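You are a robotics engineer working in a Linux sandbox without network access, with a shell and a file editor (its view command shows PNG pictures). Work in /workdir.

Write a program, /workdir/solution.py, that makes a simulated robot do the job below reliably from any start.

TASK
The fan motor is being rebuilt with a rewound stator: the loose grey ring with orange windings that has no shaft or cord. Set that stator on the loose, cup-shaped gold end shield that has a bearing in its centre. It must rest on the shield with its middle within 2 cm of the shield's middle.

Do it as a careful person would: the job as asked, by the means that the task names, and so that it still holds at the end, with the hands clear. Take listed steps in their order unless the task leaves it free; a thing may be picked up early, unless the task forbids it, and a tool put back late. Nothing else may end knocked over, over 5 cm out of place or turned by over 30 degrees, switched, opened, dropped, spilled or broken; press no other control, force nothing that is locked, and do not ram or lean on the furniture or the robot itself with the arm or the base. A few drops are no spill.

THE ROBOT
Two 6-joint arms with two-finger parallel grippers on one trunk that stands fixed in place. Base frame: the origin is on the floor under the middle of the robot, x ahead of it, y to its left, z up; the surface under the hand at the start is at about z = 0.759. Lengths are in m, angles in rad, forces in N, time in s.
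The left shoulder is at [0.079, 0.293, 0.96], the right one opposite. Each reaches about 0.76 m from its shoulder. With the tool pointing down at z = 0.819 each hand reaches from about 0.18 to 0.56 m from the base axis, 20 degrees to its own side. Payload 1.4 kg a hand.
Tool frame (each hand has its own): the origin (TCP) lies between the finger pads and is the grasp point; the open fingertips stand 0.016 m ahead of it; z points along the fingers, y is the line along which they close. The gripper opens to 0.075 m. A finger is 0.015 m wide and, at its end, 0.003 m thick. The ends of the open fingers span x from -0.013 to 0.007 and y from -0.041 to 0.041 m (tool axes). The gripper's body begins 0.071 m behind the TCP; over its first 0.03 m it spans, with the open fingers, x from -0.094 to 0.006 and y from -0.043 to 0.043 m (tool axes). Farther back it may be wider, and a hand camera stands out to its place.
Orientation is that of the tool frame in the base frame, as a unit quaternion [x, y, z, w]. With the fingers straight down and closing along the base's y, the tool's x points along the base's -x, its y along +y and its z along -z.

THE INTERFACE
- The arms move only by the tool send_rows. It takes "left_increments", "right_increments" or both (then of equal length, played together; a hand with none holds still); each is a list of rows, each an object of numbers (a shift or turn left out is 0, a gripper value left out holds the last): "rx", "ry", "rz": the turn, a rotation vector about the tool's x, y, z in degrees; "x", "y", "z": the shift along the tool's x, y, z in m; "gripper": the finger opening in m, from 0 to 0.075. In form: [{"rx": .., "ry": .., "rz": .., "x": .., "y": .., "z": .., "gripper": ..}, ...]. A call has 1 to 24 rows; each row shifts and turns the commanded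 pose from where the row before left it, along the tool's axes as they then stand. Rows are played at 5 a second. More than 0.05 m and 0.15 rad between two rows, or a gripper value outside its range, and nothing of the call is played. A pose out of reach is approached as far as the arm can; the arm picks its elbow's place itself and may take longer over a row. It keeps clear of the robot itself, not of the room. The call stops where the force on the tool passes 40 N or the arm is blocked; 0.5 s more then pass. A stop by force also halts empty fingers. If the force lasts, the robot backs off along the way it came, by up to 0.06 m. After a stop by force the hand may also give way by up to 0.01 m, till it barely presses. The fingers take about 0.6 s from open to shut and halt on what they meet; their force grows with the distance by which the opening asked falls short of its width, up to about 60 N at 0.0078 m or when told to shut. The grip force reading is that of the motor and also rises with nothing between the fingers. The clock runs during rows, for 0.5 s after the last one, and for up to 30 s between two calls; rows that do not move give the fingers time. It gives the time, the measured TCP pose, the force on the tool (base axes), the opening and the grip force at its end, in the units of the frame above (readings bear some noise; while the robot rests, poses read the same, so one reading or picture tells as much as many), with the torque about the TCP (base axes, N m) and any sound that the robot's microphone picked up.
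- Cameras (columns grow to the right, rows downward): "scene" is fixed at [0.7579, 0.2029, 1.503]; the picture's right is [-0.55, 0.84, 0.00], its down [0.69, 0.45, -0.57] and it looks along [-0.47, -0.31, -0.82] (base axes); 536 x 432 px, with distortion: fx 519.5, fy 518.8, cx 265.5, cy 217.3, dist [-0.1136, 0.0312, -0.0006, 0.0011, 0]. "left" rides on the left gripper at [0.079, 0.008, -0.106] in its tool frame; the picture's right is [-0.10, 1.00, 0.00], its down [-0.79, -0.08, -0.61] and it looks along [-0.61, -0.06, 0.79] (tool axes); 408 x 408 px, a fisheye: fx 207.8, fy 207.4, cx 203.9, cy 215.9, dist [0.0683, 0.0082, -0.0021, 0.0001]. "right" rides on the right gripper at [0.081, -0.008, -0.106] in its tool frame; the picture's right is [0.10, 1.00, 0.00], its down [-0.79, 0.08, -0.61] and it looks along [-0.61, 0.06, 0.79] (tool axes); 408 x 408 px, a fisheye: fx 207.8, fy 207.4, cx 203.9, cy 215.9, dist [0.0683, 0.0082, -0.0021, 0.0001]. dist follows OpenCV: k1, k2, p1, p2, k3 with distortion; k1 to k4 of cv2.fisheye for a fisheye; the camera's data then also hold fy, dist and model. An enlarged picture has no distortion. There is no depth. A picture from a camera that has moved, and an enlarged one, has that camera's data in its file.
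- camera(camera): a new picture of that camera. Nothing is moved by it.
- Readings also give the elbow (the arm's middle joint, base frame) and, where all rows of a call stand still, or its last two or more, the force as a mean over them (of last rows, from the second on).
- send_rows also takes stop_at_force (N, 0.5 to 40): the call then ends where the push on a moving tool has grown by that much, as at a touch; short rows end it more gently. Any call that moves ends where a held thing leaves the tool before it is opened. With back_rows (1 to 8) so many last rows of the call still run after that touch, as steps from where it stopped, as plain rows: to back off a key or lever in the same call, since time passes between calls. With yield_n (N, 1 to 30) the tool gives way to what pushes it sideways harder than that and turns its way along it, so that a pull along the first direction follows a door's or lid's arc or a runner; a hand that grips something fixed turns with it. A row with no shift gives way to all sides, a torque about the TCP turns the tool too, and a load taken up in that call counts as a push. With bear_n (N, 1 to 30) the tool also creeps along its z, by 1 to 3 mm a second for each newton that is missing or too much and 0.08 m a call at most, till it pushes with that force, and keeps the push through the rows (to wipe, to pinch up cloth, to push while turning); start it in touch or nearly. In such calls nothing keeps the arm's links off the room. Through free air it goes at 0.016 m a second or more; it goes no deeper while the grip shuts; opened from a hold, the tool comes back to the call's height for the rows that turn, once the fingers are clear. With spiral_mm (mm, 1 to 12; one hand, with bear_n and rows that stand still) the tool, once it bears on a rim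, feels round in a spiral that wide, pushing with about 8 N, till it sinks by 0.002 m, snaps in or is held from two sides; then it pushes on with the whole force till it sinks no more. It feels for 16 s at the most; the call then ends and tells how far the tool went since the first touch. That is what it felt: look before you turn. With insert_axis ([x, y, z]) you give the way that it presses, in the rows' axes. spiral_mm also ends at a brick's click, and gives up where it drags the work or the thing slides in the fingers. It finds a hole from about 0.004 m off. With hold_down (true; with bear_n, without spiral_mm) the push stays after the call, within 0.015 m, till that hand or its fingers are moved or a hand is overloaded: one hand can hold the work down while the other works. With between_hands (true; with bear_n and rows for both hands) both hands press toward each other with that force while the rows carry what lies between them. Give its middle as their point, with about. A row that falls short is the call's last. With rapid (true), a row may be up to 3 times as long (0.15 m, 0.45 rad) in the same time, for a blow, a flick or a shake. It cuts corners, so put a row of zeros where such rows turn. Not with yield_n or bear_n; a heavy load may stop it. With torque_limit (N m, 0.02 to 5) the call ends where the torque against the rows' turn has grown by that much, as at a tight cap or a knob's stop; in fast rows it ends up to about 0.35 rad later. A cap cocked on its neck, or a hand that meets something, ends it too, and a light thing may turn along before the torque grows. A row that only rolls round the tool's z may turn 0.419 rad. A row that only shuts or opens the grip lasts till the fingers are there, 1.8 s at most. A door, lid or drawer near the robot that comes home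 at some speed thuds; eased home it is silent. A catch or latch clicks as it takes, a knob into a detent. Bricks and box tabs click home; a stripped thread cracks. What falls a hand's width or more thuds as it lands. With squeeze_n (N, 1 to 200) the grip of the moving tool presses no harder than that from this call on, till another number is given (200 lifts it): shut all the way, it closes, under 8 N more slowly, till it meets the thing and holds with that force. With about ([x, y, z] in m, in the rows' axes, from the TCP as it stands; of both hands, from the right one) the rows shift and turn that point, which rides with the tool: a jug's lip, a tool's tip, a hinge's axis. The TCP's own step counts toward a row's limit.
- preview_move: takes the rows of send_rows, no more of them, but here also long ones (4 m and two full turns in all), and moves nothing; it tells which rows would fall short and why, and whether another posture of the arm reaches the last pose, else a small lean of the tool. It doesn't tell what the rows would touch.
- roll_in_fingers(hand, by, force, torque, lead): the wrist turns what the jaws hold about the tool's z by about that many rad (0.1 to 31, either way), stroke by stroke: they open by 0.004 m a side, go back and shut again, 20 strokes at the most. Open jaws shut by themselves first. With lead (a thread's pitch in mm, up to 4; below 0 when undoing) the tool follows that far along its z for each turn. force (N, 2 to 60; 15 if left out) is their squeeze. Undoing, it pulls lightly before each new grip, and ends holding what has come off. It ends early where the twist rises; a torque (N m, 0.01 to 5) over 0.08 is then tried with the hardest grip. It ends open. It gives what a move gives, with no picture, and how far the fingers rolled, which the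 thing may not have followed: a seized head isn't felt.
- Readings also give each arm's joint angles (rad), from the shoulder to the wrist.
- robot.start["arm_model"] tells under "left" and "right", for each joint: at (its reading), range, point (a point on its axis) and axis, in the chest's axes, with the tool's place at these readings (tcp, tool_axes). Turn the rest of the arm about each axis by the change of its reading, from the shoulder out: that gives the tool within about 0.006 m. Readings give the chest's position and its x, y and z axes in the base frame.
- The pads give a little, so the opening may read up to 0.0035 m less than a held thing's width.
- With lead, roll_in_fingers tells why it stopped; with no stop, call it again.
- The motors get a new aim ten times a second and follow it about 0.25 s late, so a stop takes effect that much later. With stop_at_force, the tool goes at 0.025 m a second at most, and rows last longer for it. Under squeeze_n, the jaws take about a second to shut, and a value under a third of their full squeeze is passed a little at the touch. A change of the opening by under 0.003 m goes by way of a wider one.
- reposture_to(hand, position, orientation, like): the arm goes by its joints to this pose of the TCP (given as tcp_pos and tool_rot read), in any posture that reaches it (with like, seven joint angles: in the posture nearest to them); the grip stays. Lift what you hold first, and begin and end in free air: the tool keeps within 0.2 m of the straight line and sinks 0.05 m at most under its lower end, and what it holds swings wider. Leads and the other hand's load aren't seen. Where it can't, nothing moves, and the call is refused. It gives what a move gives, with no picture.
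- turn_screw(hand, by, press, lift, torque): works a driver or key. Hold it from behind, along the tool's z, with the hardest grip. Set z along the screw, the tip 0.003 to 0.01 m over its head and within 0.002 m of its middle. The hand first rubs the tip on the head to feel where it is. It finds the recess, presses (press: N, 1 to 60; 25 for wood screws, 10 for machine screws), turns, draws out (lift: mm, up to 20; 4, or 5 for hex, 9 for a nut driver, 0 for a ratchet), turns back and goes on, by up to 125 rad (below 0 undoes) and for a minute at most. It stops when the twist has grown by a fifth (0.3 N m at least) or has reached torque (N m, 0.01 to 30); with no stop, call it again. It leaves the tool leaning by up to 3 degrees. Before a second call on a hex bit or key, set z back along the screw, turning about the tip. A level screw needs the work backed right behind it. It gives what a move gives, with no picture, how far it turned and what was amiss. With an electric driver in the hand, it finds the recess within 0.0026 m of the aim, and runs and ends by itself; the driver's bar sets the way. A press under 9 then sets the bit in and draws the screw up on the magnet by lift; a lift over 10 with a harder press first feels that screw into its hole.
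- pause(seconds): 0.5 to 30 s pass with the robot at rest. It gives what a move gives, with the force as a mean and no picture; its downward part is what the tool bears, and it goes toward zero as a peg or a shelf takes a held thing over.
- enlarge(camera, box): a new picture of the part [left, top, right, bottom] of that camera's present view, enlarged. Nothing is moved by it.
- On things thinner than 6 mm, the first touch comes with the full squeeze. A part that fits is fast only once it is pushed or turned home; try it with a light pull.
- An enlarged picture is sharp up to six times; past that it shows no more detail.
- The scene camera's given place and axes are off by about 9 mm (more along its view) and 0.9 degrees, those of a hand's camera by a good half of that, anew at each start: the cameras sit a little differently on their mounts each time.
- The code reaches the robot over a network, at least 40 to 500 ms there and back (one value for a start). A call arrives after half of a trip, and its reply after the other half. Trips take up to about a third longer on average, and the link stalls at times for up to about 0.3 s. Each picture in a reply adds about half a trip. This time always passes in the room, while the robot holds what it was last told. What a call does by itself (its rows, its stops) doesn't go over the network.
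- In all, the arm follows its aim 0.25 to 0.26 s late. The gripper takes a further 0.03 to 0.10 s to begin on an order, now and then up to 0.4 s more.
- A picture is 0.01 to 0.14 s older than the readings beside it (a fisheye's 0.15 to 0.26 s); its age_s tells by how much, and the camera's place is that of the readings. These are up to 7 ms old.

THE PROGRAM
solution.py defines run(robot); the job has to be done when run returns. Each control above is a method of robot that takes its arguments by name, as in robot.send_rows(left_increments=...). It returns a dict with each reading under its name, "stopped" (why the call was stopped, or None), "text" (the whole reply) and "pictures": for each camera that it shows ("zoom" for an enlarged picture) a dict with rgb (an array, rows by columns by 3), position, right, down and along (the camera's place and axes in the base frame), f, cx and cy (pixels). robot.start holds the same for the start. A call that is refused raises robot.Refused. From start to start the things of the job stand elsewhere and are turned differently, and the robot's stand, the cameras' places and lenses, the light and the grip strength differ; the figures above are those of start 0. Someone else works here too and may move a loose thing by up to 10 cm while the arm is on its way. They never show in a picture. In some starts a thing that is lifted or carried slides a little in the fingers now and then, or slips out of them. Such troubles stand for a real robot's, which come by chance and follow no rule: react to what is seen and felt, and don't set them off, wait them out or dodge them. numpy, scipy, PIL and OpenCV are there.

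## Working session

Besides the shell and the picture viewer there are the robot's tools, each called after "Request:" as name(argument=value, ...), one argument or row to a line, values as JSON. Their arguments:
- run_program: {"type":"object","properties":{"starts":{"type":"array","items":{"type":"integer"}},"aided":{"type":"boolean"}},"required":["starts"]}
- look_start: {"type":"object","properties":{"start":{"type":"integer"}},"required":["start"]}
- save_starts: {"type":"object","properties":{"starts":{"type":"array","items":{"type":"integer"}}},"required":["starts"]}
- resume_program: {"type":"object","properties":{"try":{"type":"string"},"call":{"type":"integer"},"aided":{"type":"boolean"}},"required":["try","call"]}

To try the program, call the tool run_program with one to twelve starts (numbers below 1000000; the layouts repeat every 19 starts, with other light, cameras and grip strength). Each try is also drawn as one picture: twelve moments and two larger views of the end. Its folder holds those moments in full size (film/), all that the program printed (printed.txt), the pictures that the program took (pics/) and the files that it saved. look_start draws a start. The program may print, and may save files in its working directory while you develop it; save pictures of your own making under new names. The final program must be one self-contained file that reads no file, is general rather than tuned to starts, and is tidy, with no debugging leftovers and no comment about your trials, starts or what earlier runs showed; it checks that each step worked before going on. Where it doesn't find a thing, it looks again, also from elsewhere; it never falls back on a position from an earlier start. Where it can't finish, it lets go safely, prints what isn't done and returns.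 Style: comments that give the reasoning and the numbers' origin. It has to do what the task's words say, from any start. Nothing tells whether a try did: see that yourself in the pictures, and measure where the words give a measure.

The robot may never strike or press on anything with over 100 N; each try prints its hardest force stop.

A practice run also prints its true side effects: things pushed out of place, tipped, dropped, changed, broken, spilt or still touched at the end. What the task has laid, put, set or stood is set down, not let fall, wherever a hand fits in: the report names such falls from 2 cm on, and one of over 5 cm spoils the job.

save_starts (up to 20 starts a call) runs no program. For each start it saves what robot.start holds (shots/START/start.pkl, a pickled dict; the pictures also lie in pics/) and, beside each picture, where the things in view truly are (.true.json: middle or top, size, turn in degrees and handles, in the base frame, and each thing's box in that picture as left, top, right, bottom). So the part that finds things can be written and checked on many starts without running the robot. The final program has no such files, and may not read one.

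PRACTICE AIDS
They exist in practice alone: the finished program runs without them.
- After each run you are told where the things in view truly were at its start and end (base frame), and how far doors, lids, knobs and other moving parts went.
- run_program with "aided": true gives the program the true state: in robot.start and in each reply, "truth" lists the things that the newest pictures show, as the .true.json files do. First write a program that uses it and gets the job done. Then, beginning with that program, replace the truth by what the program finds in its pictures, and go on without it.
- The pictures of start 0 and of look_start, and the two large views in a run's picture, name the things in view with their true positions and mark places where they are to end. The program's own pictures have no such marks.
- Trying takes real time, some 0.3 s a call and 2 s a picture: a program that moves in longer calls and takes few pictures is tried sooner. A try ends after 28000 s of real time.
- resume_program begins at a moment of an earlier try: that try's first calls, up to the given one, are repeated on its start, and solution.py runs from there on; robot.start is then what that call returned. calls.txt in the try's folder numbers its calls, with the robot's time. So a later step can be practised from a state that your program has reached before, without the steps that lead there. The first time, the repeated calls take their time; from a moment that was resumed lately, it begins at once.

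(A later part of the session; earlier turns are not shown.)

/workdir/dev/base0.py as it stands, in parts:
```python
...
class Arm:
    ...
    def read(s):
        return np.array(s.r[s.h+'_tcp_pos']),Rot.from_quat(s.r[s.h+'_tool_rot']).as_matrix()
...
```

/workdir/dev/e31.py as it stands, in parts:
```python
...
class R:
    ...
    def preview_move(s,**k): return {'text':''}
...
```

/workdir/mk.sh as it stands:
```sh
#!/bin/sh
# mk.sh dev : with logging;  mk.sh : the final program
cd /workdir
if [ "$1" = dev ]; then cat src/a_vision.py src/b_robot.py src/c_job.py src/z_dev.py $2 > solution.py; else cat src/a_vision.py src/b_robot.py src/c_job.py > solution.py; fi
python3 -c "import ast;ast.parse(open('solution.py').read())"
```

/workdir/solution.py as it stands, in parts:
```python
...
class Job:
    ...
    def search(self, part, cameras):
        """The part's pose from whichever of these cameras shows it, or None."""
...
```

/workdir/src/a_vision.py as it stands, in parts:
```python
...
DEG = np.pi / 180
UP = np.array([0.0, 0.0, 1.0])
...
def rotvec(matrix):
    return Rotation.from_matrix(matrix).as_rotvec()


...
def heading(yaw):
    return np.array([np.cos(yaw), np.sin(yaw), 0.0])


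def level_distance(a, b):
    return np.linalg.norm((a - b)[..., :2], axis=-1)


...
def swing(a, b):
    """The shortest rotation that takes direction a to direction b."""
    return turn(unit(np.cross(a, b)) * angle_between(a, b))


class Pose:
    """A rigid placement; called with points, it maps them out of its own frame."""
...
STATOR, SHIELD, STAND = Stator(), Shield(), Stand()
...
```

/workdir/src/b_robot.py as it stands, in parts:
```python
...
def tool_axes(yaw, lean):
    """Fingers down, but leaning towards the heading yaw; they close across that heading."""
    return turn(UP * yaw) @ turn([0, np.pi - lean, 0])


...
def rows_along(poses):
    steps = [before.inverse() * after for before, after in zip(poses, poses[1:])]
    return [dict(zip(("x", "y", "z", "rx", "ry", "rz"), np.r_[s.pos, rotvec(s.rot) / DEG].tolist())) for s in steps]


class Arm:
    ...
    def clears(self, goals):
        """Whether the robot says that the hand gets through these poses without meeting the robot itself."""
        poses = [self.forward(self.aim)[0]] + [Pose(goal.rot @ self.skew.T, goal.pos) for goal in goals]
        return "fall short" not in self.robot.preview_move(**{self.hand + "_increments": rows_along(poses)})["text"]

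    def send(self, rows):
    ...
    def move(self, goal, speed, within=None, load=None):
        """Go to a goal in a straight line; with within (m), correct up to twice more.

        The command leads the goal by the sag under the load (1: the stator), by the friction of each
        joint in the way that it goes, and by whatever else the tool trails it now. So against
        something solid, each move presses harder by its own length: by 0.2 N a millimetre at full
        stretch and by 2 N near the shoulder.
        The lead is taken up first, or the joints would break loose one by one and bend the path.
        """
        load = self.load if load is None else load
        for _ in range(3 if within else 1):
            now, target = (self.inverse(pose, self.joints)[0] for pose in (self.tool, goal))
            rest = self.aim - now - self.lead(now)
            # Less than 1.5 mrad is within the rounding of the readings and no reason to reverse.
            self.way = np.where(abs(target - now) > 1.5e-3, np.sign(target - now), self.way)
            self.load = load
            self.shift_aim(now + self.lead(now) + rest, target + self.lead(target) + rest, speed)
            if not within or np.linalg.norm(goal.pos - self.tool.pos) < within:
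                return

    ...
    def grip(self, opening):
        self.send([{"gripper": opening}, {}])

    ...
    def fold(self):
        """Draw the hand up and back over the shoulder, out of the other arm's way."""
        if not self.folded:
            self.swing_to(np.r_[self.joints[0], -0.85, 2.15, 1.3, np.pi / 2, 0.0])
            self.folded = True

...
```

Request:
run_program(
  starts=[1298,1312,1313,1315,1318,1323,1327,1336],
  aided=true,
)

```text
start 1298: the program ran to its end; ended at 218 s after 180 calls; force stops 0; side effects: none; picture: runs/042_start1298/film.png
truly, at the start (base frame, m): rewound stator middle [0.374, -0.421, 0.782], turned -112.0 degrees; front end shield middle [0.27, -0.202, 0.771], turned 132.0 degrees; left front guard clip middle [0.648, 0.042, 0.838], turned to 90.0 degrees (shut 0.0, open 90.0); plain yoke clamp middle [0.568, -0.271, 0.763], turned 22.0 degrees; motor screw middle [0.569, -0.253, 0.763], turned 93.0 degrees
truly, at the end (base frame, m): rewound stator middle [0.275, -0.201, 0.79], turned -72.0 degrees; front end shield middle [0.274, -0.201, 0.771], turned 130.0 degrees; motor screw middle [0.569, -0.253, 0.763], turned 93.0 degrees; plain yoke clamp middle [0.568, -0.271, 0.763], turned 22.0 degrees; worn bearing middle [0.627, -0.058, 0.763], turned -90.0 degrees
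truly, parts that move: left front guard clip turns from 0 (shut) to 90 (open) degrees: 90 at the start, 90 to 90 on the way, 90 at the end; meter switch turns from 0 (shut) to 90 (open) degrees: 0 at the start, 0 to 0 on the way, 0 at the end; rotor shaft turns from 0 (shut) to 360 (open) degrees: 0 at the start, 0 to 0 on the way, 0 at the end
choose_posture right lean 20 yaw -24
choose_posture right lean 20 yaw -21
Setback: FAKE slide after lifting.
TEST released at T [ 374. -422.  782.]  push 7.4 -> T [ 374. -422.  782.] 0 [ 270. -202.]
choose_posture right lean 20 yaw -25
choose_posture right lean 20 yaw -21
TEST slid at [-5.7  0.  13.9]
Setback: FAKE slide.
TEST released at T [ 264. -203.  806.]  push 4.5 -> T [ 276. -200.  800.] 18 [ 272. -201.]
Setback: the stator does not lie flat in the end shield.
TEST released at T [ 276. -200.  800.]  push -1.6 -> T [ 276. -200.  800.] 18 [ 272. -201.]
choose_posture right lean 24 yaw 24
enter True
TEST released at T [ 275. -201.  790.]  push -1.5 -> T [ 275. -201.  790.] 0 [ 274. -201.]
Done: the stator rests in the end shield, 2 mm off its middle.

start 1312: the program ran to its end; ended at 174 s after 175 calls; force stops 0; side effects: none; picture: runs/042_start1312/film.png
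truly, at the start (base frame, m): rewound stator middle [0.268, -0.387, 0.782], turned 124.0 degrees; front end shield middle [0.309, -0.171, 0.771], turned -149.0 degrees; long self-tapping screw middle [0.529, -0.24, 0.763], turned -154.0 degrees; plain yoke clamp middle [0.568, -0.271, 0.763], turned 22.0 degrees; motor screw middle [0.569, -0.253, 0.763], turned 93.0 degrees
truly, at the end (base frame, m): rewound stator middle [0.312, -0.17, 0.79], turned 177.0 degrees; front end shield middle [0.312, -0.17, 0.771], turned -148.0 degrees; long self-tapping screw middle [0.529, -0.24, 0.763], turned -154.0 degrees; motor screw middle [0.569, -0.253, 0.763], turned 93.0 degrees; plain yoke clamp middle [0.568, -0.271, 0.763], turned 22.0 degrees; worn bearing middle [0.627, -0.058, 0.763], turned -90.0 degrees; left front guard clip middle [0.648, 0.042, 0.838], turned to 90.0 degrees (shut 0.0, open 90.0); motor cover middle [0.714, -0.014, 0.865], turned -3.0 degrees
truly, parts that move: meter switch turns from 0 (shut) to 90 (open) degrees: 0 at the start, 0 to 0 on the way, 0 at the end; left front guard clip turns from 0 (shut) to 90 (open) degrees: 90 at the start, 90 to 90 on the way, 90 at the end; right front guard clip turns from 0 (shut) to 90 (open) degrees: 90 at the start, 90 to 90 on the way, 90 at the end
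choose_posture right lean 20 yaw -20
choose_posture right lean 20 yaw -24
Setback: FAKE slide after lifting.
TEST released at T [ 269. -388.  782.]  push 7.0 -> T [ 269. -388.  782.] 0 [ 309. -171.]
choose_posture right lean 20 yaw -24
TEST slid at [-4.6  0.4 17.2]
Setback: FAKE slide.
TEST released at T [ 306. -172.  806.]  push 6.5 -> T [ 314. -170.  800.] 16 [ 310. -171.]
Setback: the stator does not lie flat in the end shield.
TEST released at T [ 314. -170.  800.]  push -1.7 -> T [ 314. -170.  800.] 16 [ 310. -171.]
choose_posture right lean 24 yaw 28
enter True
TEST released at T [ 312. -170.  790.]  push 1.4 -> T [ 312. -170.  790.] 0 [ 312. -170.]
Done: the stator rests in the end shield, 1 mm off its middle.

start 1313: the program ran to its end; ended at 332 s after 278 calls; force stops 0; side effects: none; picture: runs/042_start1313/film.png
truly, at the start (base frame, m): rewound stator middle [0.625, -0.107, 0.782], turned 2.0 degrees; front end shield middle [0.359, 0.123, 0.771], turned -68.0 degrees; worn bearing middle [0.555, 0.402, 0.763], turned -45.0 degrees; left front guard clip middle [0.499, 0.488, 0.838], turned to 90.0 degrees (shut 0.0, open 90.0); plain yoke clamp middle [0.664, 0.211, 0.763], turned 67.0 degrees; motor cover middle [0.585, 0.495, 0.865], turned 42.0 degrees; motor cowl middle [0.633, 0.5, 0.815], turned -50.0 degrees
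truly, at the end (base frame, m): rewound stator middle [0.359, 0.127, 0.79], turned 36.0 degrees; front end shield middle [0.359, 0.126, 0.771], turned -69.0 degrees; long self-tapping screw middle [0.615, 0.204, 0.763], turned -109.0 degrees; motor screw middle [0.652, 0.224, 0.763], turned 138.0 degrees; plain yoke clamp middle [0.664, 0.211, 0.763], turned 67.0 degrees; worn bearing middle [0.555, 0.402, 0.763], turned -45.0 degrees; left front guard clip middle [0.499, 0.488, 0.838], turned to 90.0 degrees (shut 0.0, open 90.0); motor cover middle [0.585, 0.495, 0.865], turned 42.0 degrees
truly, parts that move: left front guard clip turns from 0 (shut) to 90 (open) degrees: 90 at the start, 90 to 90 on the way, 90 at the end; meter switch turns from 0 (shut) to 90 (open) degrees: 0 at the start, 0 to 0 on the way, 0 at the end; right front guard clip turns from 0 (shut) to 90 (open) degrees: 90 at the start, 90 to 90 on the way, 90 at the end
choose_posture right lean 44 yaw 16
choose_posture right lean 44 yaw 18
Setback: FAKE slide after lifting.
TEST released at T [ 632. -105.  783.]  push 3.1 -> T [ 632. -106.  782.] 0 [359. 123.]
choose_posture right lean 48 yaw 16
choose_posture right lean 44 yaw 18
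Setback: the stator has slid in the fingers.
TEST released at T [ 638. -106.  783.]  push 2.5 -> T [ 638. -106.  782.] 0 [359. 123.]
choose_posture right lean 48 yaw 16
choose_posture right lean 48 yaw 18
TEST slid at [-3.  -0.8 13.8]
Setback: FAKE slide.
TEST released at T [366. 128. 807.] 3 [ push 4.4 -> T [367. 129. 806.] 0 [359. 123.]
Setback: the stator does not lie flat in the end shield.
TEST released at T [367. 129. 806.] 0 [ push -2.2 -> T [367. 129. 806.] 0 [359. 123.]
choose_posture right lean 40 yaw 53
choose_posture right lean 40 yaw 53
enter True
TEST released at T [359. 127. 790.] 1 [ push 1.2 -> T [359. 127. 790.] 0 [359. 126.]
Done: the stator rests in the end shield, 1 mm off its middle.

start 1315: the program ran to its end; ended at 299 s after 309 calls; force stops 0; side effects: none; picture: runs/042_start1315/film.png
truly, at the start (base frame, m): rewound stator middle [0.274, -0.399, 0.782], turned 143.0 degrees; front end shield middle [0.248, -0.113, 0.771], turned 42.0 degrees; plain yoke clamp middle [0.568, -0.271, 0.763], turned 22.0 degrees; left front guard clip middle [0.648, 0.042, 0.838], turned to 90.0 degrees (shut 0.0, open 90.0); steel-bushed yoke clamp middle [0.632, -0.504, 0.763], turned -40.0 degrees; cross-head screwdriver middle [0.705, -0.422, 0.771], turned 43.0 degrees
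truly, at the end (base frame, m): rewound stator middle [0.249, -0.111, 0.79], turned -152.0 degrees; front end shield middle [0.25, -0.112, 0.771], turned 43.0 degrees; long self-tapping screw middle [0.529, -0.24, 0.763], turned -154.0 degrees; motor screw middle [0.569, -0.253, 0.763], turned 93.0 degrees; plain yoke clamp middle [0.568, -0.271, 0.763], turned 22.0 degrees
truly, parts that move: left front guard clip turns from 0 (shut) to 90 (open) degrees: 90 at the start, 90 to 90 on the way, 90 at the end; meter switch turns from 0 (shut) to 90 (open) degrees: 0 at the start, 0 to 0 on the way, 0 at the end
choose_posture right lean 20 yaw -25
Setback: FAKE slide after lifting.
TEST released at T [ 276. -401.  782.]  push 8.6 -> T [ 276. -401.  782.] 0 [ 248. -113.]
choose_posture right lean 0 yaw -27
Setback: the right arm does not reach on with this grip.
TEST released at T [ 240. -228.  782.]  push 8.5 -> T [ 240. -228.  782.] 0 [ 248. -113.]
choose_posture right lean 10 yaw 39
TEST slid at [-2.3 -2.8 16.5]
Setback: FAKE slide.
TEST released at T [ 251. -115.  803.]  push 6.1 -> T [ 250. -113.  801.] 17 [ 248. -113.]
Setback: the stator does not lie flat in the end shield.
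TEST released at T [ 250. -113.  801.]  push -1.7 -> T [ 250. -113.  801.] 17 [ 248. -113.]
choose_posture right lean 20 yaw 46
enter True
TEST released at T [ 248. -111.  790.]  push 0.1 -> T [ 249. -111.  790.] 0 [ 250. -112.]
Done: the stator rests in the end shield, 1 mm off its middle.

start 1318: the program ran to its end; ended at 167 s after 138 calls; force stops 0; side effects: none; picture: runs/042_start1318/film.png
truly, at the start (base frame, m): rewound stator middle [0.215, -0.377, 0.782], turned 171.0 degrees; front end shield middle [0.259, -0.176, 0.771], turned -155.0 degrees; long self-tapping screw middle [0.529, -0.24, 0.763], turned -154.0 degrees; plain yoke clamp middle [0.568, -0.271, 0.763], turned 22.0 degrees; motor screw middle [0.569, -0.253, 0.763], turned 93.0 degrees; left front guard clip middle [0.648, 0.042, 0.838], turned to 90.0 degrees (shut 0.0, open 90.0); worn bearing middle [0.627, -0.058, 0.763], turned -90.0 degrees
truly, at the end (base frame, m): rewound stator middle [0.262, -0.173, 0.79], turned -120.0 degrees; front end shield middle [0.262, -0.173, 0.771], turned -157.0 degrees; long self-tapping screw middle [0.529, -0.24, 0.763], turned -154.0 degrees; motor screw middle [0.569, -0.253, 0.763], turned 93.0 degrees; plain yoke clamp middle [0.568, -0.271, 0.763], turned 22.0 degrees; worn bearing middle [0.627, -0.058, 0.763], turned -90.0 degrees; left front guard clip middle [0.648, 0.042, 0.838], turned to 90.0 degrees (shut 0.0, open 90.0)
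truly, parts that move: left front guard clip turns from 0 (shut) to 90 (open) degrees: 90 at the start, 90 to 90 on the way, 90 at the end; right front guard clip turns from 0 (shut) to 90 (open) degrees: 90 at the start, 90 to 90 on the way, 90 at the end
choose_posture right lean 0 yaw -24
Setback: FAKE slide after lifting.
TEST released at T [ 213. -374.  782.]  push 7.2 -> T [ 213. -374.  782.] 0 [ 259. -176.]
choose_posture right lean -10 yaw -39
TEST slid at [-0.5  0.3 -5.7]
Setback: FAKE slide.
TEST released at T [ 262. -173.  790.]  push 7.2 -> T [ 262. -173.  790.] 0 [ 262. -173.]
Done: the stator rests in the end shield, 3 mm off its middle.

start 1323: the program ran to its end; ended at 267 s after 205 calls; force stops 0; side effects: none; picture: runs/042_start1323/film.png
truly, at the start (base frame, m): rewound stator middle [0.62, -0.037, 0.782], turned 9.0 degrees; front end shield middle [0.39, 0.035, 0.771], turned 50.0 degrees; long self-tapping screw middle [0.65, 0.169, 0.763], turned -109.0 degrees; left front guard clip middle [0.534, 0.453, 0.838], turned to 90.0 degrees (shut 0.0, open 90.0); worn bearing middle [0.59, 0.367, 0.763], turned -45.0 degrees; motor screw middle [0.687, 0.188, 0.763], turned 138.0 degrees; plain yoke clamp middle [0.699, 0.175, 0.763], turned 67.0 degrees
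truly, at the end (base frame, m): rewound stator middle [0.402, 0.046, 0.79], turned 30.0 degrees; front end shield middle [0.401, 0.046, 0.771], turned 45.0 degrees; long self-tapping screw middle [0.65, 0.169, 0.763], turned -109.0 degrees; motor screw middle [0.687, 0.188, 0.763], turned 138.0 degrees; plain yoke clamp middle [0.699, 0.175, 0.763], turned 67.0 degrees; worn bearing middle [0.59, 0.367, 0.763], turned -45.0 degrees; left front guard clip middle [0.534, 0.453, 0.838], turned to 90.0 degrees (shut 0.0, open 90.0)
truly, parts that move: left front guard clip turns from 0 (shut) to 90 (open) degrees: 90 at the start, 90 to 90 on the way, 90 at the end; meter switch turns from 0 (shut) to 90 (open) degrees: 0 at the start, 0 to 0 on the way, 0 at the end; rotor shaft turns from 0 (shut) to 360 (open) degrees: 0 at the start, 0 to 0 on the way, 0 at the end
choose_posture right lean 44 yaw 25
choose_posture right lean 44 yaw 26
Setback: FAKE slide after lifting.
TEST released at T [627. -31. 783.] 1 [ push 1.8 -> T [628. -31. 782.] 0 [390.  35.]
choose_posture right lean 44 yaw 25
choose_posture right lean 48 yaw 26
TEST slid at [ 0.8 -0.1 -7.2]
Setback: FAKE slide.
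TEST released at T [399.  45. 791.] 2 [ push 4.6 -> T [401.  46. 790.] 0 [400.  45.]
Setback: the stator does not lie flat in the end shield.
TEST released at T [401.  46. 790.] 0 [ push -2.3 -> T [401.  46. 790.] 0 [400.  45.]
choose_posture right lean 28 yaw 47
choose_posture right lean 28 yaw 46
enter True
TEST released at T [402.  46. 790.] 0 [ push -1.3 -> T [402.  46. 790.] 0 [401.  46.]
Done: the stator rests in the end shield, 1 mm off its middle.

start 1327: the program ran to its end; ended at 265 s after 188 calls; force stops 0; side effects: none; picture: runs/042_start1327/film.png
truly, at the start (base frame, m): rewound stator middle [0.483, -0.083, 0.782], turned 155.0 degrees; front end shield middle [0.38, 0.218, 0.771], turned -130.0 degrees; left front guard clip middle [0.499, 0.488, 0.838], turned to 90.0 degrees (shut 0.0, open 90.0); worn bearing middle [0.555, 0.402, 0.763], turned -45.0 degrees
truly, at the end (base frame, m): rewound stator middle [0.382, 0.218, 0.79], turned -176.0 degrees; front end shield middle [0.383, 0.217, 0.771], turned -131.0 degrees; worn bearing middle [0.555, 0.402, 0.763], turned -45.0 degrees; left front guard clip middle [0.499, 0.488, 0.838], turned to 90.0 degrees (shut 0.0, open 90.0); plain yoke clamp middle [0.664, 0.211, 0.763], turned 67.0 degrees; motor cover middle [0.585, 0.495, 0.865], turned 42.0 degrees; motor cowl middle [0.633, 0.5, 0.815], turned -50.0 degrees; rear fan guard middle [0.621, 0.565, 0.835], turned -44.0 degrees; fan yoke middle [0.622, 0.562, 0.817], turned -6.0 degrees; fan propeller middle [0.699, 0.553, 0.841], turned 17.0 degrees
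truly, parts that move: left front guard clip turns from 0 (shut) to 90 (open) degrees: 90 at the start, 90 to 90 on the way, 90 at the end; rotor shaft turns from 0 (shut) to 360 (open) degrees: 0 at the start, 0 to 0 on the way, 0 at the end; right front guard clip turns from 0 (shut) to 90 (open) degrees: 90 at the start, 90 to 90 on the way, 90 at the end
choose_posture left lean 40 yaw -40
choose_posture left lean 40 yaw -43
Setback: FAKE slide after lifting.
TEST released at T [492. -88. 783.] 2 [ push 2.6 -> T [491. -87. 782.] 0 [380. 218.]
choose_posture left lean 48 yaw -43
TEST slid at [-5.6  4.1 14.2]
Setback: FAKE slide.
TEST released at T [393. 219. 806.] 4 [ push 4.1 -> T [394. 219. 806.] 0 [380. 218.]
Setback: the stator does not lie flat in the end shield.
TEST released at T [394. 219. 806.] 0 [ push -2.4 -> T [394. 219. 806.] 0 [380. 218.]
choose_posture left lean 20 yaw -10
choose_posture left lean 20 yaw -14
enter True
TEST released at T [383. 217. 794.] 1 [ push 1.2 -> T [382. 218. 790.] 0 [383. 217.]
Done: the stator rests in the end shield, 1 mm off its middle.

start 1336: the program ran to its end; ended at 190 s after 174 calls; force stops 0; side effects: none; picture: runs/042_start1336/film.png
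truly, at the start (base frame, m): rewound stator middle [0.374, -0.421, 0.782], turned -112.0 degrees; front end shield middle [0.27, -0.202, 0.771], turned 132.0 degrees; long self-tapping screw middle [0.529, -0.24, 0.763], turned -154.0 degrees; worn bearing middle [0.627, -0.058, 0.763], turned -90.0 degrees; motor screw middle [0.569, -0.253, 0.763], turned 93.0 degrees; plain yoke clamp middle [0.568, -0.271, 0.763], turned 22.0 degrees
truly, at the end (base frame, m): rewound stator middle [0.273, -0.203, 0.79], turned -79.0 degrees; front end shield middle [0.273, -0.203, 0.771], turned 133.0 degrees; long self-tapping screw middle [0.529, -0.24, 0.763], turned -154.0 degrees; motor screw middle [0.569, -0.253, 0.763], turned 93.0 degrees; plain yoke clamp middle [0.568, -0.271, 0.763], turned 22.0 degrees; worn bearing middle [0.627, -0.058, 0.763], turned -90.0 degrees
truly, parts that move: rotor shaft turns from 0 (shut) to 360 (open) degrees: 0 at the start, 0 to 0 on the way, 0 at the end; meter switch turns from 0 (shut) to 90 (open) degrees: 0 at the start, 0 to 0 on the way, 0 at the end; left front guard clip turns from 0 (shut) to 90 (open) degrees: 90 at the start, 90 to 90 on the way, 90 at the end; right front guard clip turns from 0 (shut) to 90 (open) degrees: 90 at the start, 90 to 90 on the way, 90 at the end
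choose_posture right lean 20 yaw -19
Setback: FAKE slide after lifting.
TEST released at T [ 376. -423.  782.]  push 4.9 -> T [ 376. -423.  782.] 0 [ 270. -202.]
choose_posture right lean 20 yaw -20
TEST slid at [-3.3 -0.7 -0.2]
Setback: FAKE slide.
TEST released at T [ 268. -203.  805.]  push 6.7 -> T [ 275. -201.  801.] 18 [ 271. -202.]
Setback: the stator does not lie flat in the end shield.
TEST released at T [ 275. -201.  801.]  push -1.7 -> T [ 275. -201.  801.] 18 [ 271. -202.]
choose_posture right lean 24 yaw 24
enter True
TEST released at T [ 273. -203.  790.]  push 0.8 -> T [ 273. -203.  790.] 0 [ 273. -203.]
Done: the stator rests in the end shield, 1 mm off its middle.
```

```bash
cd /workdir; cp -r src src_v6; ./mk.sh; awk 'length>115{print FILENAME":"FNR": "length}' solution.py; python3 - <<'E'
import ast,collections,re
s=open('/workdir/solution.py').read(); t=ast.parse(s)
defs=set(); uses=collections.Counter()
for n in ast.walk(t):
    if isinstance(n,(ast.FunctionDef,ast.ClassDef)): defs.add(n.name)
    elif isinstance(n,ast.Name): (defs.add(n.id) if isinstance(n.ctx,ast.Store) else uses.update([n.id]))
    elif isinstance(n,ast.Attribute): (defs.add(n.attr) if isinstance(n.ctx,ast.Store) else uses.update([n.attr]))
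    elif isinstance(n,ast.alias): defs.add(n.asname or n.name)
    elif isinstance(n,ast.arg): defs.add(n.arg)
print('unused',[d for d in defs if not uses[d]]); print(len(s.splitlines()),'lines')
print([l for l in s.splitlines() if re.search(r'\b(trial|tried|run|runs|start \d|layout|earlier|test)',l)])
E
sed -n '/^# -* The job/,/Picking up/p' solution.py
```

```text
solution.py:601: 116
solution.py:678: 116
solution.py:885: 117
unused ['run', '_', '__mul__', '__sub__', '__call__', '__init__']
1256 lines
['    """The best fit from these poses, each tried at all turns about its axis (the parts are square)."""', 'def run(robot):']
# ---------------------------------------------------------------- The job

# Where the middle of the upper winding is pinched, in the tool frame. This centres it on the pads
# and leaves the fingertips 1 to 3 mm over the stack at any lean that is used.
PINCH = np.array([0, 0, 10.7]) * MM
HELD = (54 * MM, 68 * MM)  # Openings that mean the winding: 64 mm wide, less the give of the pads.
# A lean of 20 degrees keeps the gripper's body from overhanging the stator, and lets the camera look
# under it. More lean reaches farther, until at 48 degrees the camera comes down to the height of
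# the parts; less lean keeps the hand and its sight off the robot's own stand.
LEANS = np.array([20, 24, 28, 32, 36, 40, 44, 48, 10, 0, -10, -20]) * DEG
FLATTEST = 56 * DEG  # At a leaning stator the hand may lie this flat, its camera 37 mm over the bench.
# The least elbow angle, the radius round a part that the stand may not hide, and the room to be left
# behind the hand. They leave 7, 4 and 1 cm of reach to spare; the straighter the arm, the worse it aims.
MARGINS = (1.3, 36 * MM, 12 * MM), (1.0, 36 * MM, 12 * MM), (0.6, 10 * MM, 0.0)
CARRY = 38 * MM  # Height of the stator's foot: 14 mm more than the shield, yet no great fall.
BEYOND = 40 * MM  # Held this far past the shield, the stator lets the camera see the bearing.
BESIDE = 0.10  # At this distance the parts' corners are 1 cm apart.
TILT = 8 * DEG  # For the entry; the winding's 1 mm of play in the cup allows 15 degrees.
# Where the tool has to get at a place: how far past it, how high over the bench, how much tilted.
TO_PASS = [(0.0, 0.075, 0.0)]
TO_STAND = [(0.0, 0.10, 0.0), (0.0, 0.043, 0.0)]
TO_ENTER = [(BEYOND, 0.085, 0.0), (0.0, 0.085, TILT), (0.0, 0.05, TILT), (0.0, 0.05, 0.0)]
SEATED = (STATOR.STACK - STATOR.REST) / MM  # The foot over the cup's mouth with the stack on the flange, in mm.
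HOME = SEATED + 2.8  # That much allows for the error of measuring it.
DEEP = SEATED + 7  # From here down the winding's widest part is inside the cup.
# Upward forces (N) that free air does not give, friction included: with the stator held, and at all.
TOUCH, FIRM = 1.0, 5.0
ASKEW = 11 * DEG  # A part that seems tilted by more truly is: hand and camera together err by 8 at most.
MIDDLE = np.array([0.4, 0.0, BENCH_Z])  # 0.7 m round this covers both arms' reach.
NEAREST = 0.25  # Nearer to the shoulder's axis, the hand's camera would meet the arm's own foot.
ROUNDS = 12


class Miss(Exception):
    """The winding has not gone into the cup; it is lifted out and aimed anew."""


def upright(pose):
    return angle_between(pose.axis, UP) < ASKEW


class Job:
    def __init__(self, robot):
        self.arms = [Arm(robot, "right"), Arm(robot, "left")]
        self.scene = Camera(robot, "scene")
        self.arm = None  # The working arm, with its lean and the heading of its tool.
        self.lean = self.yaw = 0.0
        self.stator = self.shield = None  # Their poses as last seen.
        self.grasp = None  # The stator's pose in the tool frame while it is held.
        self.aloft = False  # Whether it has been lifted, so that it would fall if let go.
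        self.bench = BENCH_Z  # Its height as the working arm reads it.
        self.source = None  # Where the stator last stood on the bench.
        self.untouched = None  # The shield's pose before the stator first met it.
        self.failed = []  # The leans and arms with which it was not got up, or not seated flat.

    # ------------------------------------------------------------ Searching

    def genuine(self, view, part, score, pose):
        """Whether a fit is of the part itself, and not of clutter or of a part that is like it."""
        if part is SHIELD:  # Other gold cups have no bearing, whose races are half as bright again as its seal.
            return score > TRUSTED and upright(pose) and SHIELD.bearing_contrast(view, pose) > 0.2
        # The old motor's stator lies on its side. The loose one leans steeply only on the shield's edge.
        on_shield = self.shield and level_distance(pose.pos, self.shield.pos) < BESIDE
        return (score > (TRUSTED if upright(pose) or on_shield else SURE)
                and angle_between(pose.axis, UP) < (50 if on_shield else 30) * DEG
                and STATOR.redness(view, pose) > 0.2)  # Copper has 0.3 to 0.9, gold about 0.1.

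    def search(self, part, cameras):
        """The part's pose from whichever of these cameras shows it, or None."""
        middle = MIDDLE + part.REST * UP
        likely = [(strength, camera, point) for camera in cameras
                  for strength, point in spot(camera.whole(), part, middle, 0.7, 4)
                  if min(level_distance(point, arm.base) for arm in self.arms) < 0.74]
        for _, camera, point in sorted(likely, key=lambda entry: -entry[0])[:5]:
            view = camera.zoom(point, 80 * MM)
            if view:
                score, pose = locate(view, part, Pose(np.eye(3), point), 30 * MM)
                if self.genuine(view, part, score, pose):
                    return view.at_height(pose, middle[2]) if upright(pose) else pose
        return None

    def cameras(self):
        return [self.scene] + [arm.camera for arm in self.arms if not arm.folded]

    def find(self, part):
        """Search with empty hands: as they stand, with them out of the way, then looking about."""
        pose = self.search(part, self.cameras())
        if pose:
            return pose
        for arm in self.arms:
            arm.fold()
        pose = self.search(part, [self.scene])
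        if pose:
            return pose
        for arm in self.arms:
            arm.unfold()
            for yaw in (0, -50, 50):  # A hand's starting place is known to be free; it turns there.
                arm.move(Pose(tool_axes(yaw * DEG, 10 * DEG), arm.start.pos), 0.15)
                pose = self.search(part, [arm.camera])
                if pose:
                    return pose
            arm.fold()
        raise Setback(f"the {part.name} is nowhere to be seen")

    # ------------------------------------------------------------ Choosing a posture

    def approaches(self, arm, point, lean, stations, margins, axis=UP):
        """The headings, each with its tool poses, at which the arm reaches and sees a place along an axis."""
        elbow, radius, room = margins
        place, found = np.r_[point[:2], self.bench], []
        ring = place + circle(radius, STATOR.REST, 12)[0]
        for aside in (0, -15, 15, -30, 30, -45, 45):
            yaw = np.arctan2(*(place - arm.base)[1::-1]) + aside * DEG
            poses = [Pose(swing(UP, axis) @ tool_axes(yaw, lean - tilt), place + past * heading(yaw) + height * axis)
                     for past, height, tilt in stations]
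            if any(angle_between(pose.axis, -UP) > FLATTEST
                   or screened(STAND, ring, pose(arm.camera.mount.pos), 0.0).any() for pose in poses):
                continue
            if not all(arm.reaches(pose, elbow) for pose in poses):
                break  # Turning farther aside would only shorten the reach.
            found.append((yaw, poses + [Pose(pose.rot, pose.pos - room * heading(yaw)) for pose in poses]))
        return found

    @staticmethod
    def first_clear(arm, approaches):
        return next((yaw for yaw, poses in approaches if arm.clears(poses)), None)

    def choose_posture(self):
        """Take the arm and the lean that serve both parts, or else the stator alone; False if none does."""
        stator, shield = self.stator.pos, self.shield.pos
        axis = UP if upright(self.stator) else self.stator.axis
        arms = sorted(self.arms, key=lambda arm: max(level_distance(p, arm.base) for p in (stator, shield)))
        # The arms place things up to 3 cm apart, so the one that has begun goes on if it can.
        groups = [[self.arm], arms] if self.arm else [arms]
        options = [(both, margins, lean, arm) for both in (True, False) for group in groups
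                   for margins, lean, arm in product(MARGINS, LEANS, group)]
        for both, margins, lean, arm in sorted(options, key=lambda option: self.failed.count(option[2:])):
            places = [self.approaches(arm, stator, lean, TO_STAND, margins, axis)]
            if both and places[0]:
                places.append(self.approaches(arm, shield, lean, TO_ENTER, margins))
            if all(places):
                self.arms[arm is self.arms[0]].fold()
                arm.unfold()
                yaws = [self.first_clear(arm, place) for place in places]
                if None not in yaws:
                    self.arm, self.lean, self.yaw = arm, lean, yaws[0]
                    return True
        return False

    def heading_for(self, point, stations):
        """The working arm's heading for a place, at the lean that keeps the held stator level."""
        lean = np.arctan2(-self.grasp.axis[0], -self.grasp.axis[2])
        for margins in MARGINS:
            yaw = self.first_clear(self.arm, self.approaches(self.arm, point, lean, stations, margins))
            if yaw is not None:
                return yaw
        raise Setback(f"the {self.arm.hand} arm does not reach on with this grip")

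    # ------------------------------------------------------------ Picking up
```

```bash
cd /workdir; python3 - <<'E'
def sub(f,a,b):
    s=open(f).read(); assert s.count(a)==1,(f,a,s.count(a)); open(f,'w').write(s.replace(a,b))
A,B,C='src/a_vision.py','src/b_robot.py','src/c_job.py'
sub(B,'''        something solid, each move presses harder by its own length: by 0.2 N a millimetre at full
        stretch and by 2 N near the shoulder.
        The lead is taken up first, or the joints would break loose one by one and bend the path.
''','''        something solid, each move presses harder by its own length: by 0.2 N a millimetre at full
        stretch and by 2 N near the shoulder. The lead is taken up first, or the joints would break
        loose one by one and bend the path.
''')
sub(B,'''    return [dict(zip(("x", "y", "z", "rx", "ry", "rz"), np.r_[s.pos, rotvec(s.rot) / DEG].tolist())) for s in steps]
''','''    names = "x", "y", "z", "rx", "ry", "rz"
    return [dict(zip(names, np.r_[step.pos, rotvec(step.rot) / DEG].tolist())) for step in steps]
''')
sub(B,'''        return "fall short" not in self.robot.preview_move(**{self.hand + "_increments": rows_along(poses)})["text"]
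''','''        preview = self.robot.preview_move(**{self.hand + "_increments": rows_along(poses)})
        return "fall short" not in preview["text"]
''')
sub(C,'''            poses = [Pose(swing(UP, axis) @ tool_axes(yaw, lean - tilt), place + past * heading(yaw) + height * axis)
                     for past, height, tilt in stations]
''','''            poses = [Pose(swing(UP, axis) @ tool_axes(yaw, lean - tilt),
                          place + past * heading(yaw) + height * axis) for past, height, tilt in stations]
''')
sub(C,'''# Upward forces (N) that free air does not give, friction included: with the stator held, and at all.
TOUCH, FIRM = 1.0, 5.0
''','''# Upward forces (N) that mean contact. In free air the joints' friction reads as up to 4 N, and the
# stator's weight takes 4 N off that while it hangs in the fingers.
TOUCH, FIRM = 1.0, 5.0
''')
sub(C,'''ROUNDS = 12
''','''ROUNDS = 12  # Enough for several slips, each of which takes a fresh grip.
''')
sub(C,'''                self.arms[arm is self.arms[0]].fold()
''','''                next(other for other in self.arms if other is not arm).fold()
''')
sub(C,'''        if part is SHIELD:  # Other gold cups have no bearing, whose races are half as bright again as its seal.
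''','''        if part is SHIELD:  # Only it shows a bearing, whose races are half as bright again as the seal.
''')
sub(C,'''                  if min(level_distance(point, arm.base) for arm in self.arms) < 0.74]
''','''                  if min(level_distance(point, arm.base) for arm in self.arms) < REACH]
''')
sub(C,'''NEAREST = 0.25''','''REACH = 0.74  # An arm's 0.76 m, on the level of the bench 0.2 m under the shoulder.
NEAREST = 0.25''')
E
./mk.sh; sed -n '/- Picking up/,$p' solution.py
```

```text
    # ------------------------------------------------------------ Picking up

    def on_bench(self, stator):
        """Whether the stator stands upright and free of the shield; each is 72 mm across."""
        return level_distance(stator.pos, self.shield.pos) > 65 * MM and upright(stator)

    def pinch_pose(self, height):
        """The tool's pose at this height over the pinch, along the stator's own axis."""
        rot = swing(UP, self.stator.axis) @ tool_axes(self.yaw, self.lean)
        return Pose(rot, self.stator((STATOR.COIL_Z + height) * UP) - rot @ PINCH)

    def see_stator(self, half, measure=track):
        """Measure the standing stator with the hand's camera; False if it is not where it was."""
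        view = self.arm.camera.zoom(self.stator.pos, half)
        score, pose = measure(view, STATOR, self.stator) if view else (0.0, self.stator)
        if not self.genuine(view, STATOR, score, pose):
            return False
        self.stator = self.arm.level(pose) if self.on_bench(pose) else pose
        return True

    def hover(self):
        """Bring the open hand 10 cm over the stator, following it if it has been moved."""
        for _ in range(4):
            if not self.choose_posture():
                # The scene camera errs by up to 3 cm, so the hand looks from that much farther within reach.
                self.stator.pos[0] += 30 * MM * np.sign(MIDDLE[0] - self.stator.pos[0])
                if not self.choose_posture():
                    raise Setback("the stator is out of reach")
            over = self.stator.pos
            self.arm.move(self.pinch_pose(0.10), 0.15)
            self.arm.calibrate()
            if not self.see_stator(95 * MM, partial(locate, radius=70 * MM)):
                self.stator = self.find(STATOR)
            elif level_distance(self.stator.pos, over) < 15 * MM and self.arm.calibrated:
                return
        raise Setback("the hand's camera does not make out the stator and the fingers")

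    def line_up(self, height, tolerance):
        """Bring the open hand to this height over the pinch, within mm ahead, to the side and up."""
        for _ in range(5):
            self.arm.move(self.pinch_pose(height), 0.05, within=2 * MM)
            if not self.see_stator(62 * MM):
                raise Setback("the stator is no longer under the hand")
            axes = swing(UP, self.stator.axis) @ turn(UP * self.yaw)
            miss = (self.arm.tool.pos - self.pinch_pose(height).pos) @ axes / MM
            if (abs(miss) < tolerance).all():
                return
            if height < STATOR.REST and abs(miss[1]) > 6:
                raise Setback("the stator is not between the fingers")
        raise Setback("the hand does not settle at the stator")

    def pick_up(self):
        self.hover()
        arm = self.arm
        # The open fingers clear the winding by 5 mm a side: line up 3 cm over it, then go down.
        self.line_up(30 * MM, [4, 2.5, 6])
        for height in (0.5 * MM, 3 * MM):
            self.line_up(height, [3, 3.5, 1.7])
            stator = arm.tool.inverse() * self.stator
            arm.grip(0.0)
            if arm.opening < HELD[1]:
                break
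            arm.grip(Arm.OPEN)  # The very tips have caught the stack, which is 73 mm wide.
        self.grasp = stator
        if self.on_bench(self.stator) or self.source is None:
            self.source = self.foot
            self.bench = self.source[2]
        self.see_held()
        self.aloft = True
        self.lift()
        self.see_held()

    # ------------------------------------------------------------ Carrying

    @property
    def foot(self):
        return (self.arm.tool * self.grasp)(STATOR.FOOT)

    def feel_held(self):
        if not HELD[0] < self.arm.opening < HELD[1]:
            raise Setback("the stator is not in the fingers")

    def see_held(self, point=None, half=65 * MM):
        """Measure the stator in the fingers, where it may have slid; gives the view."""
        self.feel_held()
        arm = self.arm
        view = arm.camera.zoom((arm.tool * self.grasp).pos if point is None else point, half)
        score, pose = track(view, STATOR, arm.tool * self.grasp) if view else (0.0, None)
        self.feel_held()
        if score < TRUSTED:
            raise Setback("the stator cannot be made out in the fingers")
        self.grasp = arm.tool.inverse() * pose
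        # The pads cover some 12 mm of the winding; half of that off, a fresh grip is safer.
        slid = np.linalg.norm(self.grasp(STATOR.COIL_Z * UP) - PINCH)
        if slid > 6 * MM or angle_between(self.grasp.axis, tool_axes(0, self.lean)[2]) > 15 * DEG:
            raise Setback("the stator has slid in the fingers")
        view.screens.append((STATOR, pose))
        return view

    def bring(self, foot, speed, tilt=0.0, **options):
        """Move the held stator's foot to a point, level or with its far side tilted down."""
        rot = tool_axes(self.yaw, self.lean)
        rot = swing(rot @ self.grasp.axis, UP * np.cos(tilt) + heading(self.yaw) * np.sin(tilt)) @ rot
        self.arm.move(Pose(rot, foot - rot @ self.grasp(STATOR.FOOT)), speed, **options)

    def lift(self):
        """Raise the foot straight up to the height for carrying, unless it is there already."""
        rise = self.bench + CARRY - self.foot[2]
        if rise > 2 * MM:
            self.arm.move(self.arm.tool.raised(rise), 0.04, within=4 * MM, load=1.0)

    def carry(self, point, stations, look=True):
        """Take the stator to the first of these stations, by short legs, so that a slip shows early."""
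        self.lift()
        legs = int(level_distance(self.foot, point) / 0.15) + 1
        for place in np.linspace(self.foot, point, legs + 1)[1:-1]:
            out = (place - self.arm.base) * [1, 1, 0]
            place += unit(out) * max(0.0, NEAREST - np.linalg.norm(out))
            self.yaw = self.heading_for(place, TO_PASS)
            self.bring(np.r_[place[:2], self.bench + CARRY], 0.1, within=6 * MM)
            if look:
                self.see_held()
        self.yaw = self.heading_for(point, stations)
        self.bring(np.r_[point[:2], self.bench + CARRY] + stations[0][0] * heading(self.yaw), 0.1, within=6 * MM)

    def reach_shield(self):
        """Hold the stator just past the shield and measure that whole, following it if it has been moved."""
        for aside in (0, 0, 1, -1, 0):
            # Where it is not seen, the stator may hide it; so the next looks are from either side.
            aim = self.shield.pos
            self.carry(aim + aside * 60 * MM * heading(self.yaw + np.pi / 2), TO_ENTER)
            view = self.see_held(aim + 15 * MM * heading(self.yaw), 85 * MM)
            score, pose = locate(view, SHIELD, self.shield, 40 * MM)
            if score > TRUSTED and upright(pose):
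                self.shield = self.arm.level(pose)
                self.bench = self.shield.pos[2] - SHIELD.REST
                if not aside and level_distance(self.shield.pos, aim) < 25 * MM:
                    return
            else:
                self.shield = self.search(SHIELD, self.cameras()) or self.shield
        raise Setback("the hand's camera does not make out the end shield")

    # ------------------------------------------------------------ Setting down

    def step_to(self, offset, speed=0.015, tilt=TILT):
        """Bring the foot to an offset from the middle of the cup's mouth, and see where it has got to.

        Both are in mm: ahead, to the left, up. With the two parts in one picture, that is good to
        1 mm. A mere sliver of the shield does not tell its height, so that is held to the 2 mm by
        which the arm's readings wander; if even less shows, it is taken to be where it was last seen.
        """
        axes = turn(UP * self.yaw)
        self.bring(self.shield.pos + axes @ offset * MM, speed, tilt)
        view = self.see_held(self.shield.pos + 15 * MM * UP, 70 * MM)
        score, pose = follow(view, SHIELD, self.shield, 2 * MM)
        if score > SURE:
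            self.shield = pose
        elif 0 < score < ABSENT and offset[2] >= 0:  # It has been taken away while the stator was above it.
            self.untouched = None
            raise Miss
        return (self.foot - self.shield.pos) @ axes / MM

    def dip(self):
        """Hang the tilted winding's far side into the mouth, 5 mm short of its middle; gives the offset.

        There it has room to spare. The arm ends each step up to 4 mm too high or low, hence the repeats.
        """
        x, y, z = self.step_to([-5, 0, 15], 0.05)
        for _ in range(5):
            if abs(y) > 1.5 or abs(x + 5) > 4:
                x, y, z = self.step_to([np.clip(x, -7, -3), 0, max(z, 11)])
        x, y, z = self.step_to([-5, 0, 0], 0.02)
        for _ in range(4):
            if z > 2 or abs(y) > 1.3:
                x, y, z = self.step_to([min(x, -4), 0, z - 4 * (z > 2)])
        return x, y, z

    def enter(self):
        """Let the lower winding into the cup until it is past the rim all round; gives the offset.

        It has under 1 mm of play, less than the arm can aim. But once it dips in and is pushed ahead,
        the round wall centres it, if it is no more than 2 mm off to the side. At -5 its near side
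        comes down to the rim. Pressed on from there it would wedge, so it is levelled first.
        """
        self.untouched = self.untouched or self.shield
        x, y, z = self.dip()
        if z > 3 or abs(y) > 2.2:
            raise Miss
        x, y, z = self.step_to([5, -0.5 * y, -5.5], 0.012)
        for _ in range(3):
            if x > 4 or abs(y) > 2:  # Not centred: it rides on the rim, and would drag the shield along.
                raise Miss
            if x < -1 or (z > -4 and self.arm.push < TOUCH):
                x, y, z = self.step_to([x + 3, 0, min(z, -5.5)], 0.012)
        return self.step_to([x + 1, y, z - 1], tilt=0.0)

    def sink(self, x, y, z):
        """Go down from this offset until something bears the stator; gives the offset and the mm of press."""
        press = 0.0
        for _ in range(8):
            before, goal = z, max(z - 6, SEATED - 3)
            x, y, z = self.step_to([x, y, goal], tilt=0.0)
            stalled = z > before - 1.5
            press = press * stalled + z - goal
            # 9 mm are more than the arm trails in free air.
            if stalled and (z < HOME or press > 9 or self.arm.push > FIRM):
                break
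        return x, y, z, press

    def lower(self, x, y, z):
        """Let the level stator down from this offset into its seat.

        Where the winding rubs the wall it can catch, 5 mm short, and pressing on would only shove
        the shield. So it backs off the far wall on its way; if caught, it rises and tries another side.
        """
        x, y, z, press = self.sink(x - 2.5, y, z)
        for ahead, left in ((-4, 0), (0, 3), (0, -3)):
            if HOME <= z < DEEP:
                x, y, z = self.step_to([x, y, z + press + 4], tilt=0.0)
                x, y, z, press = self.sink(*self.step_to([x + ahead, y + left, z], tilt=0.0))
        if z > DEEP or np.hypot(x, y) > 5:
            raise Miss

    def slide_back(self):
        """If misses have shoved the shield by half of the 5 cm allowed, draw it back with the seated stator."""
        if level_distance(self.shield.pos, self.untouched.pos) > 25 * MM:
            self.shield = Pose(self.shield.rot, np.r_[self.untouched.pos[:2], self.shield.pos[2]])
            self.lower(*self.step_to([0, 0, HOME], tilt=0.0))

    def set_on_shield(self):
        for _ in range(5):
            self.reach_shield()
            try:
                self.lower(*self.enter())
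                self.slide_back()
            except Miss:
                continue
            except Setback as setback:  # Let down level over the cup, it may well find its seat; check() tells.
                print(f"Setback: {setback}.")
                self.put_aside()
            return self.release()
        raise Setback("the winding does not go into the cup")

    def put_aside(self):
        """Set the held stator down right here, unless that is on the shield's edge, where it would topple."""
        if 15 * MM < level_distance(self.foot, self.shield.pos) < BESIDE:
            away = unit((self.source - self.shield.pos) * [1, 1, 0])
            for place in (self.shield.pos + BESIDE * away, self.source):
                with suppress(Setback):
                    self.feel_held()
                    self.carry(place, TO_STAND, look=False)
                    break
        self.set_down()

    def set_down(self):
        """Lower the stator by steps until the tool is pushed up or stays well behind: then something bears it."""
        with suppress(Setback):
            self.feel_held()
            self.bring(self.foot, 0.015)  # Level it first: tilted, it could wedge in the cup.
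        arm, top = self.arm, self.arm.tool.pos[2]
        for depth in np.arange(0, 120, 5) * MM:
            if arm.push > FIRM or arm.tool.pos[2] - (top - depth) > 14 * MM or arm.opening < HELD[0] / 2:
                return
            arm.move(arm.tool.raised(-5 * MM), 0.03)

    def release(self):
        """Open the hand without a jerk and lift it straight off the winding."""
        arm = self.arm
        if self.grasp:
            self.stator, self.grasp, self.aloft = arm.tool * self.grasp, None, False
        arm.relax()
        arm.grip(Arm.OPEN)
        if arm.tool.pos[2] < self.bench + 0.12:
            arm.move(Pose(arm.tool.rot, arm.tool.pos + 30 * MM * self.stator.axis), 0.03)
            arm.move(arm.tool.raised(60 * MM), 0.08)

    # ------------------------------------------------------------ The whole

    def check(self):
        """With the hand clear, measure the stator once more; gives how far it is off centre.

        From up here it hides the shield, which is taken from the last picture before letting go.
        """
        view = self.arm.camera.zoom(self.stator.pos, 75 * MM)
        score, stator = track(view, STATOR, self.stator) if view else (0.0, None)
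        if score < TRUSTED:
            raise Setback("the stator is not where it was let go")
        # Seated, its middle is 7 mm over the mouth, good to 3 mm and 1 degree; on the rim it is 23 mm.
        # With one side caught on the cup's wall it tilts by 4 degrees.
        x, y, z = stator.pos - self.shield.pos
        if np.hypot(x, y) > 8 * MM or abs(z - STATOR.STACK) > 6 * MM or angle_between(stator.axis, UP) > 2.5 * DEG:
            raise Setback("the stator does not lie flat in the end shield")
        return np.hypot(x, y)

    def attempt(self):
        self.stator = self.find(STATOR)
        # A shield that the stator lies on is hidden; it is measured again once that is lifted.
        if not self.shield or self.on_bench(self.stator):
            self.shield = self.find(SHIELD)
        self.pick_up()
        self.set_on_shield()
        return self.check()

    def recover(self):
        """Leave the hand empty, open and clear, letting nothing fall."""
        if self.arm and not self.arm.folded:
            if self.aloft:
                with suppress(Setback):
                    self.put_aside()
            else:
                self.failed.append((self.lean, self.arm))
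            self.release()


def run(robot):
    job, trouble = Job(robot), None
    for round_ in range(ROUNDS + 1):
        try:
            if trouble:
                job.recover()
            if round_ < ROUNDS:
                print(f"Done: the stator rests in the end shield, {job.attempt() / MM:.0f} mm off its middle.")
                return
        except (Setback, robot.Refused) as setback:
            trouble = setback
            print(f"Setback: {trouble}.")
    print(f"Not done: the stator is not seated on the end shield, as {trouble}.")
```

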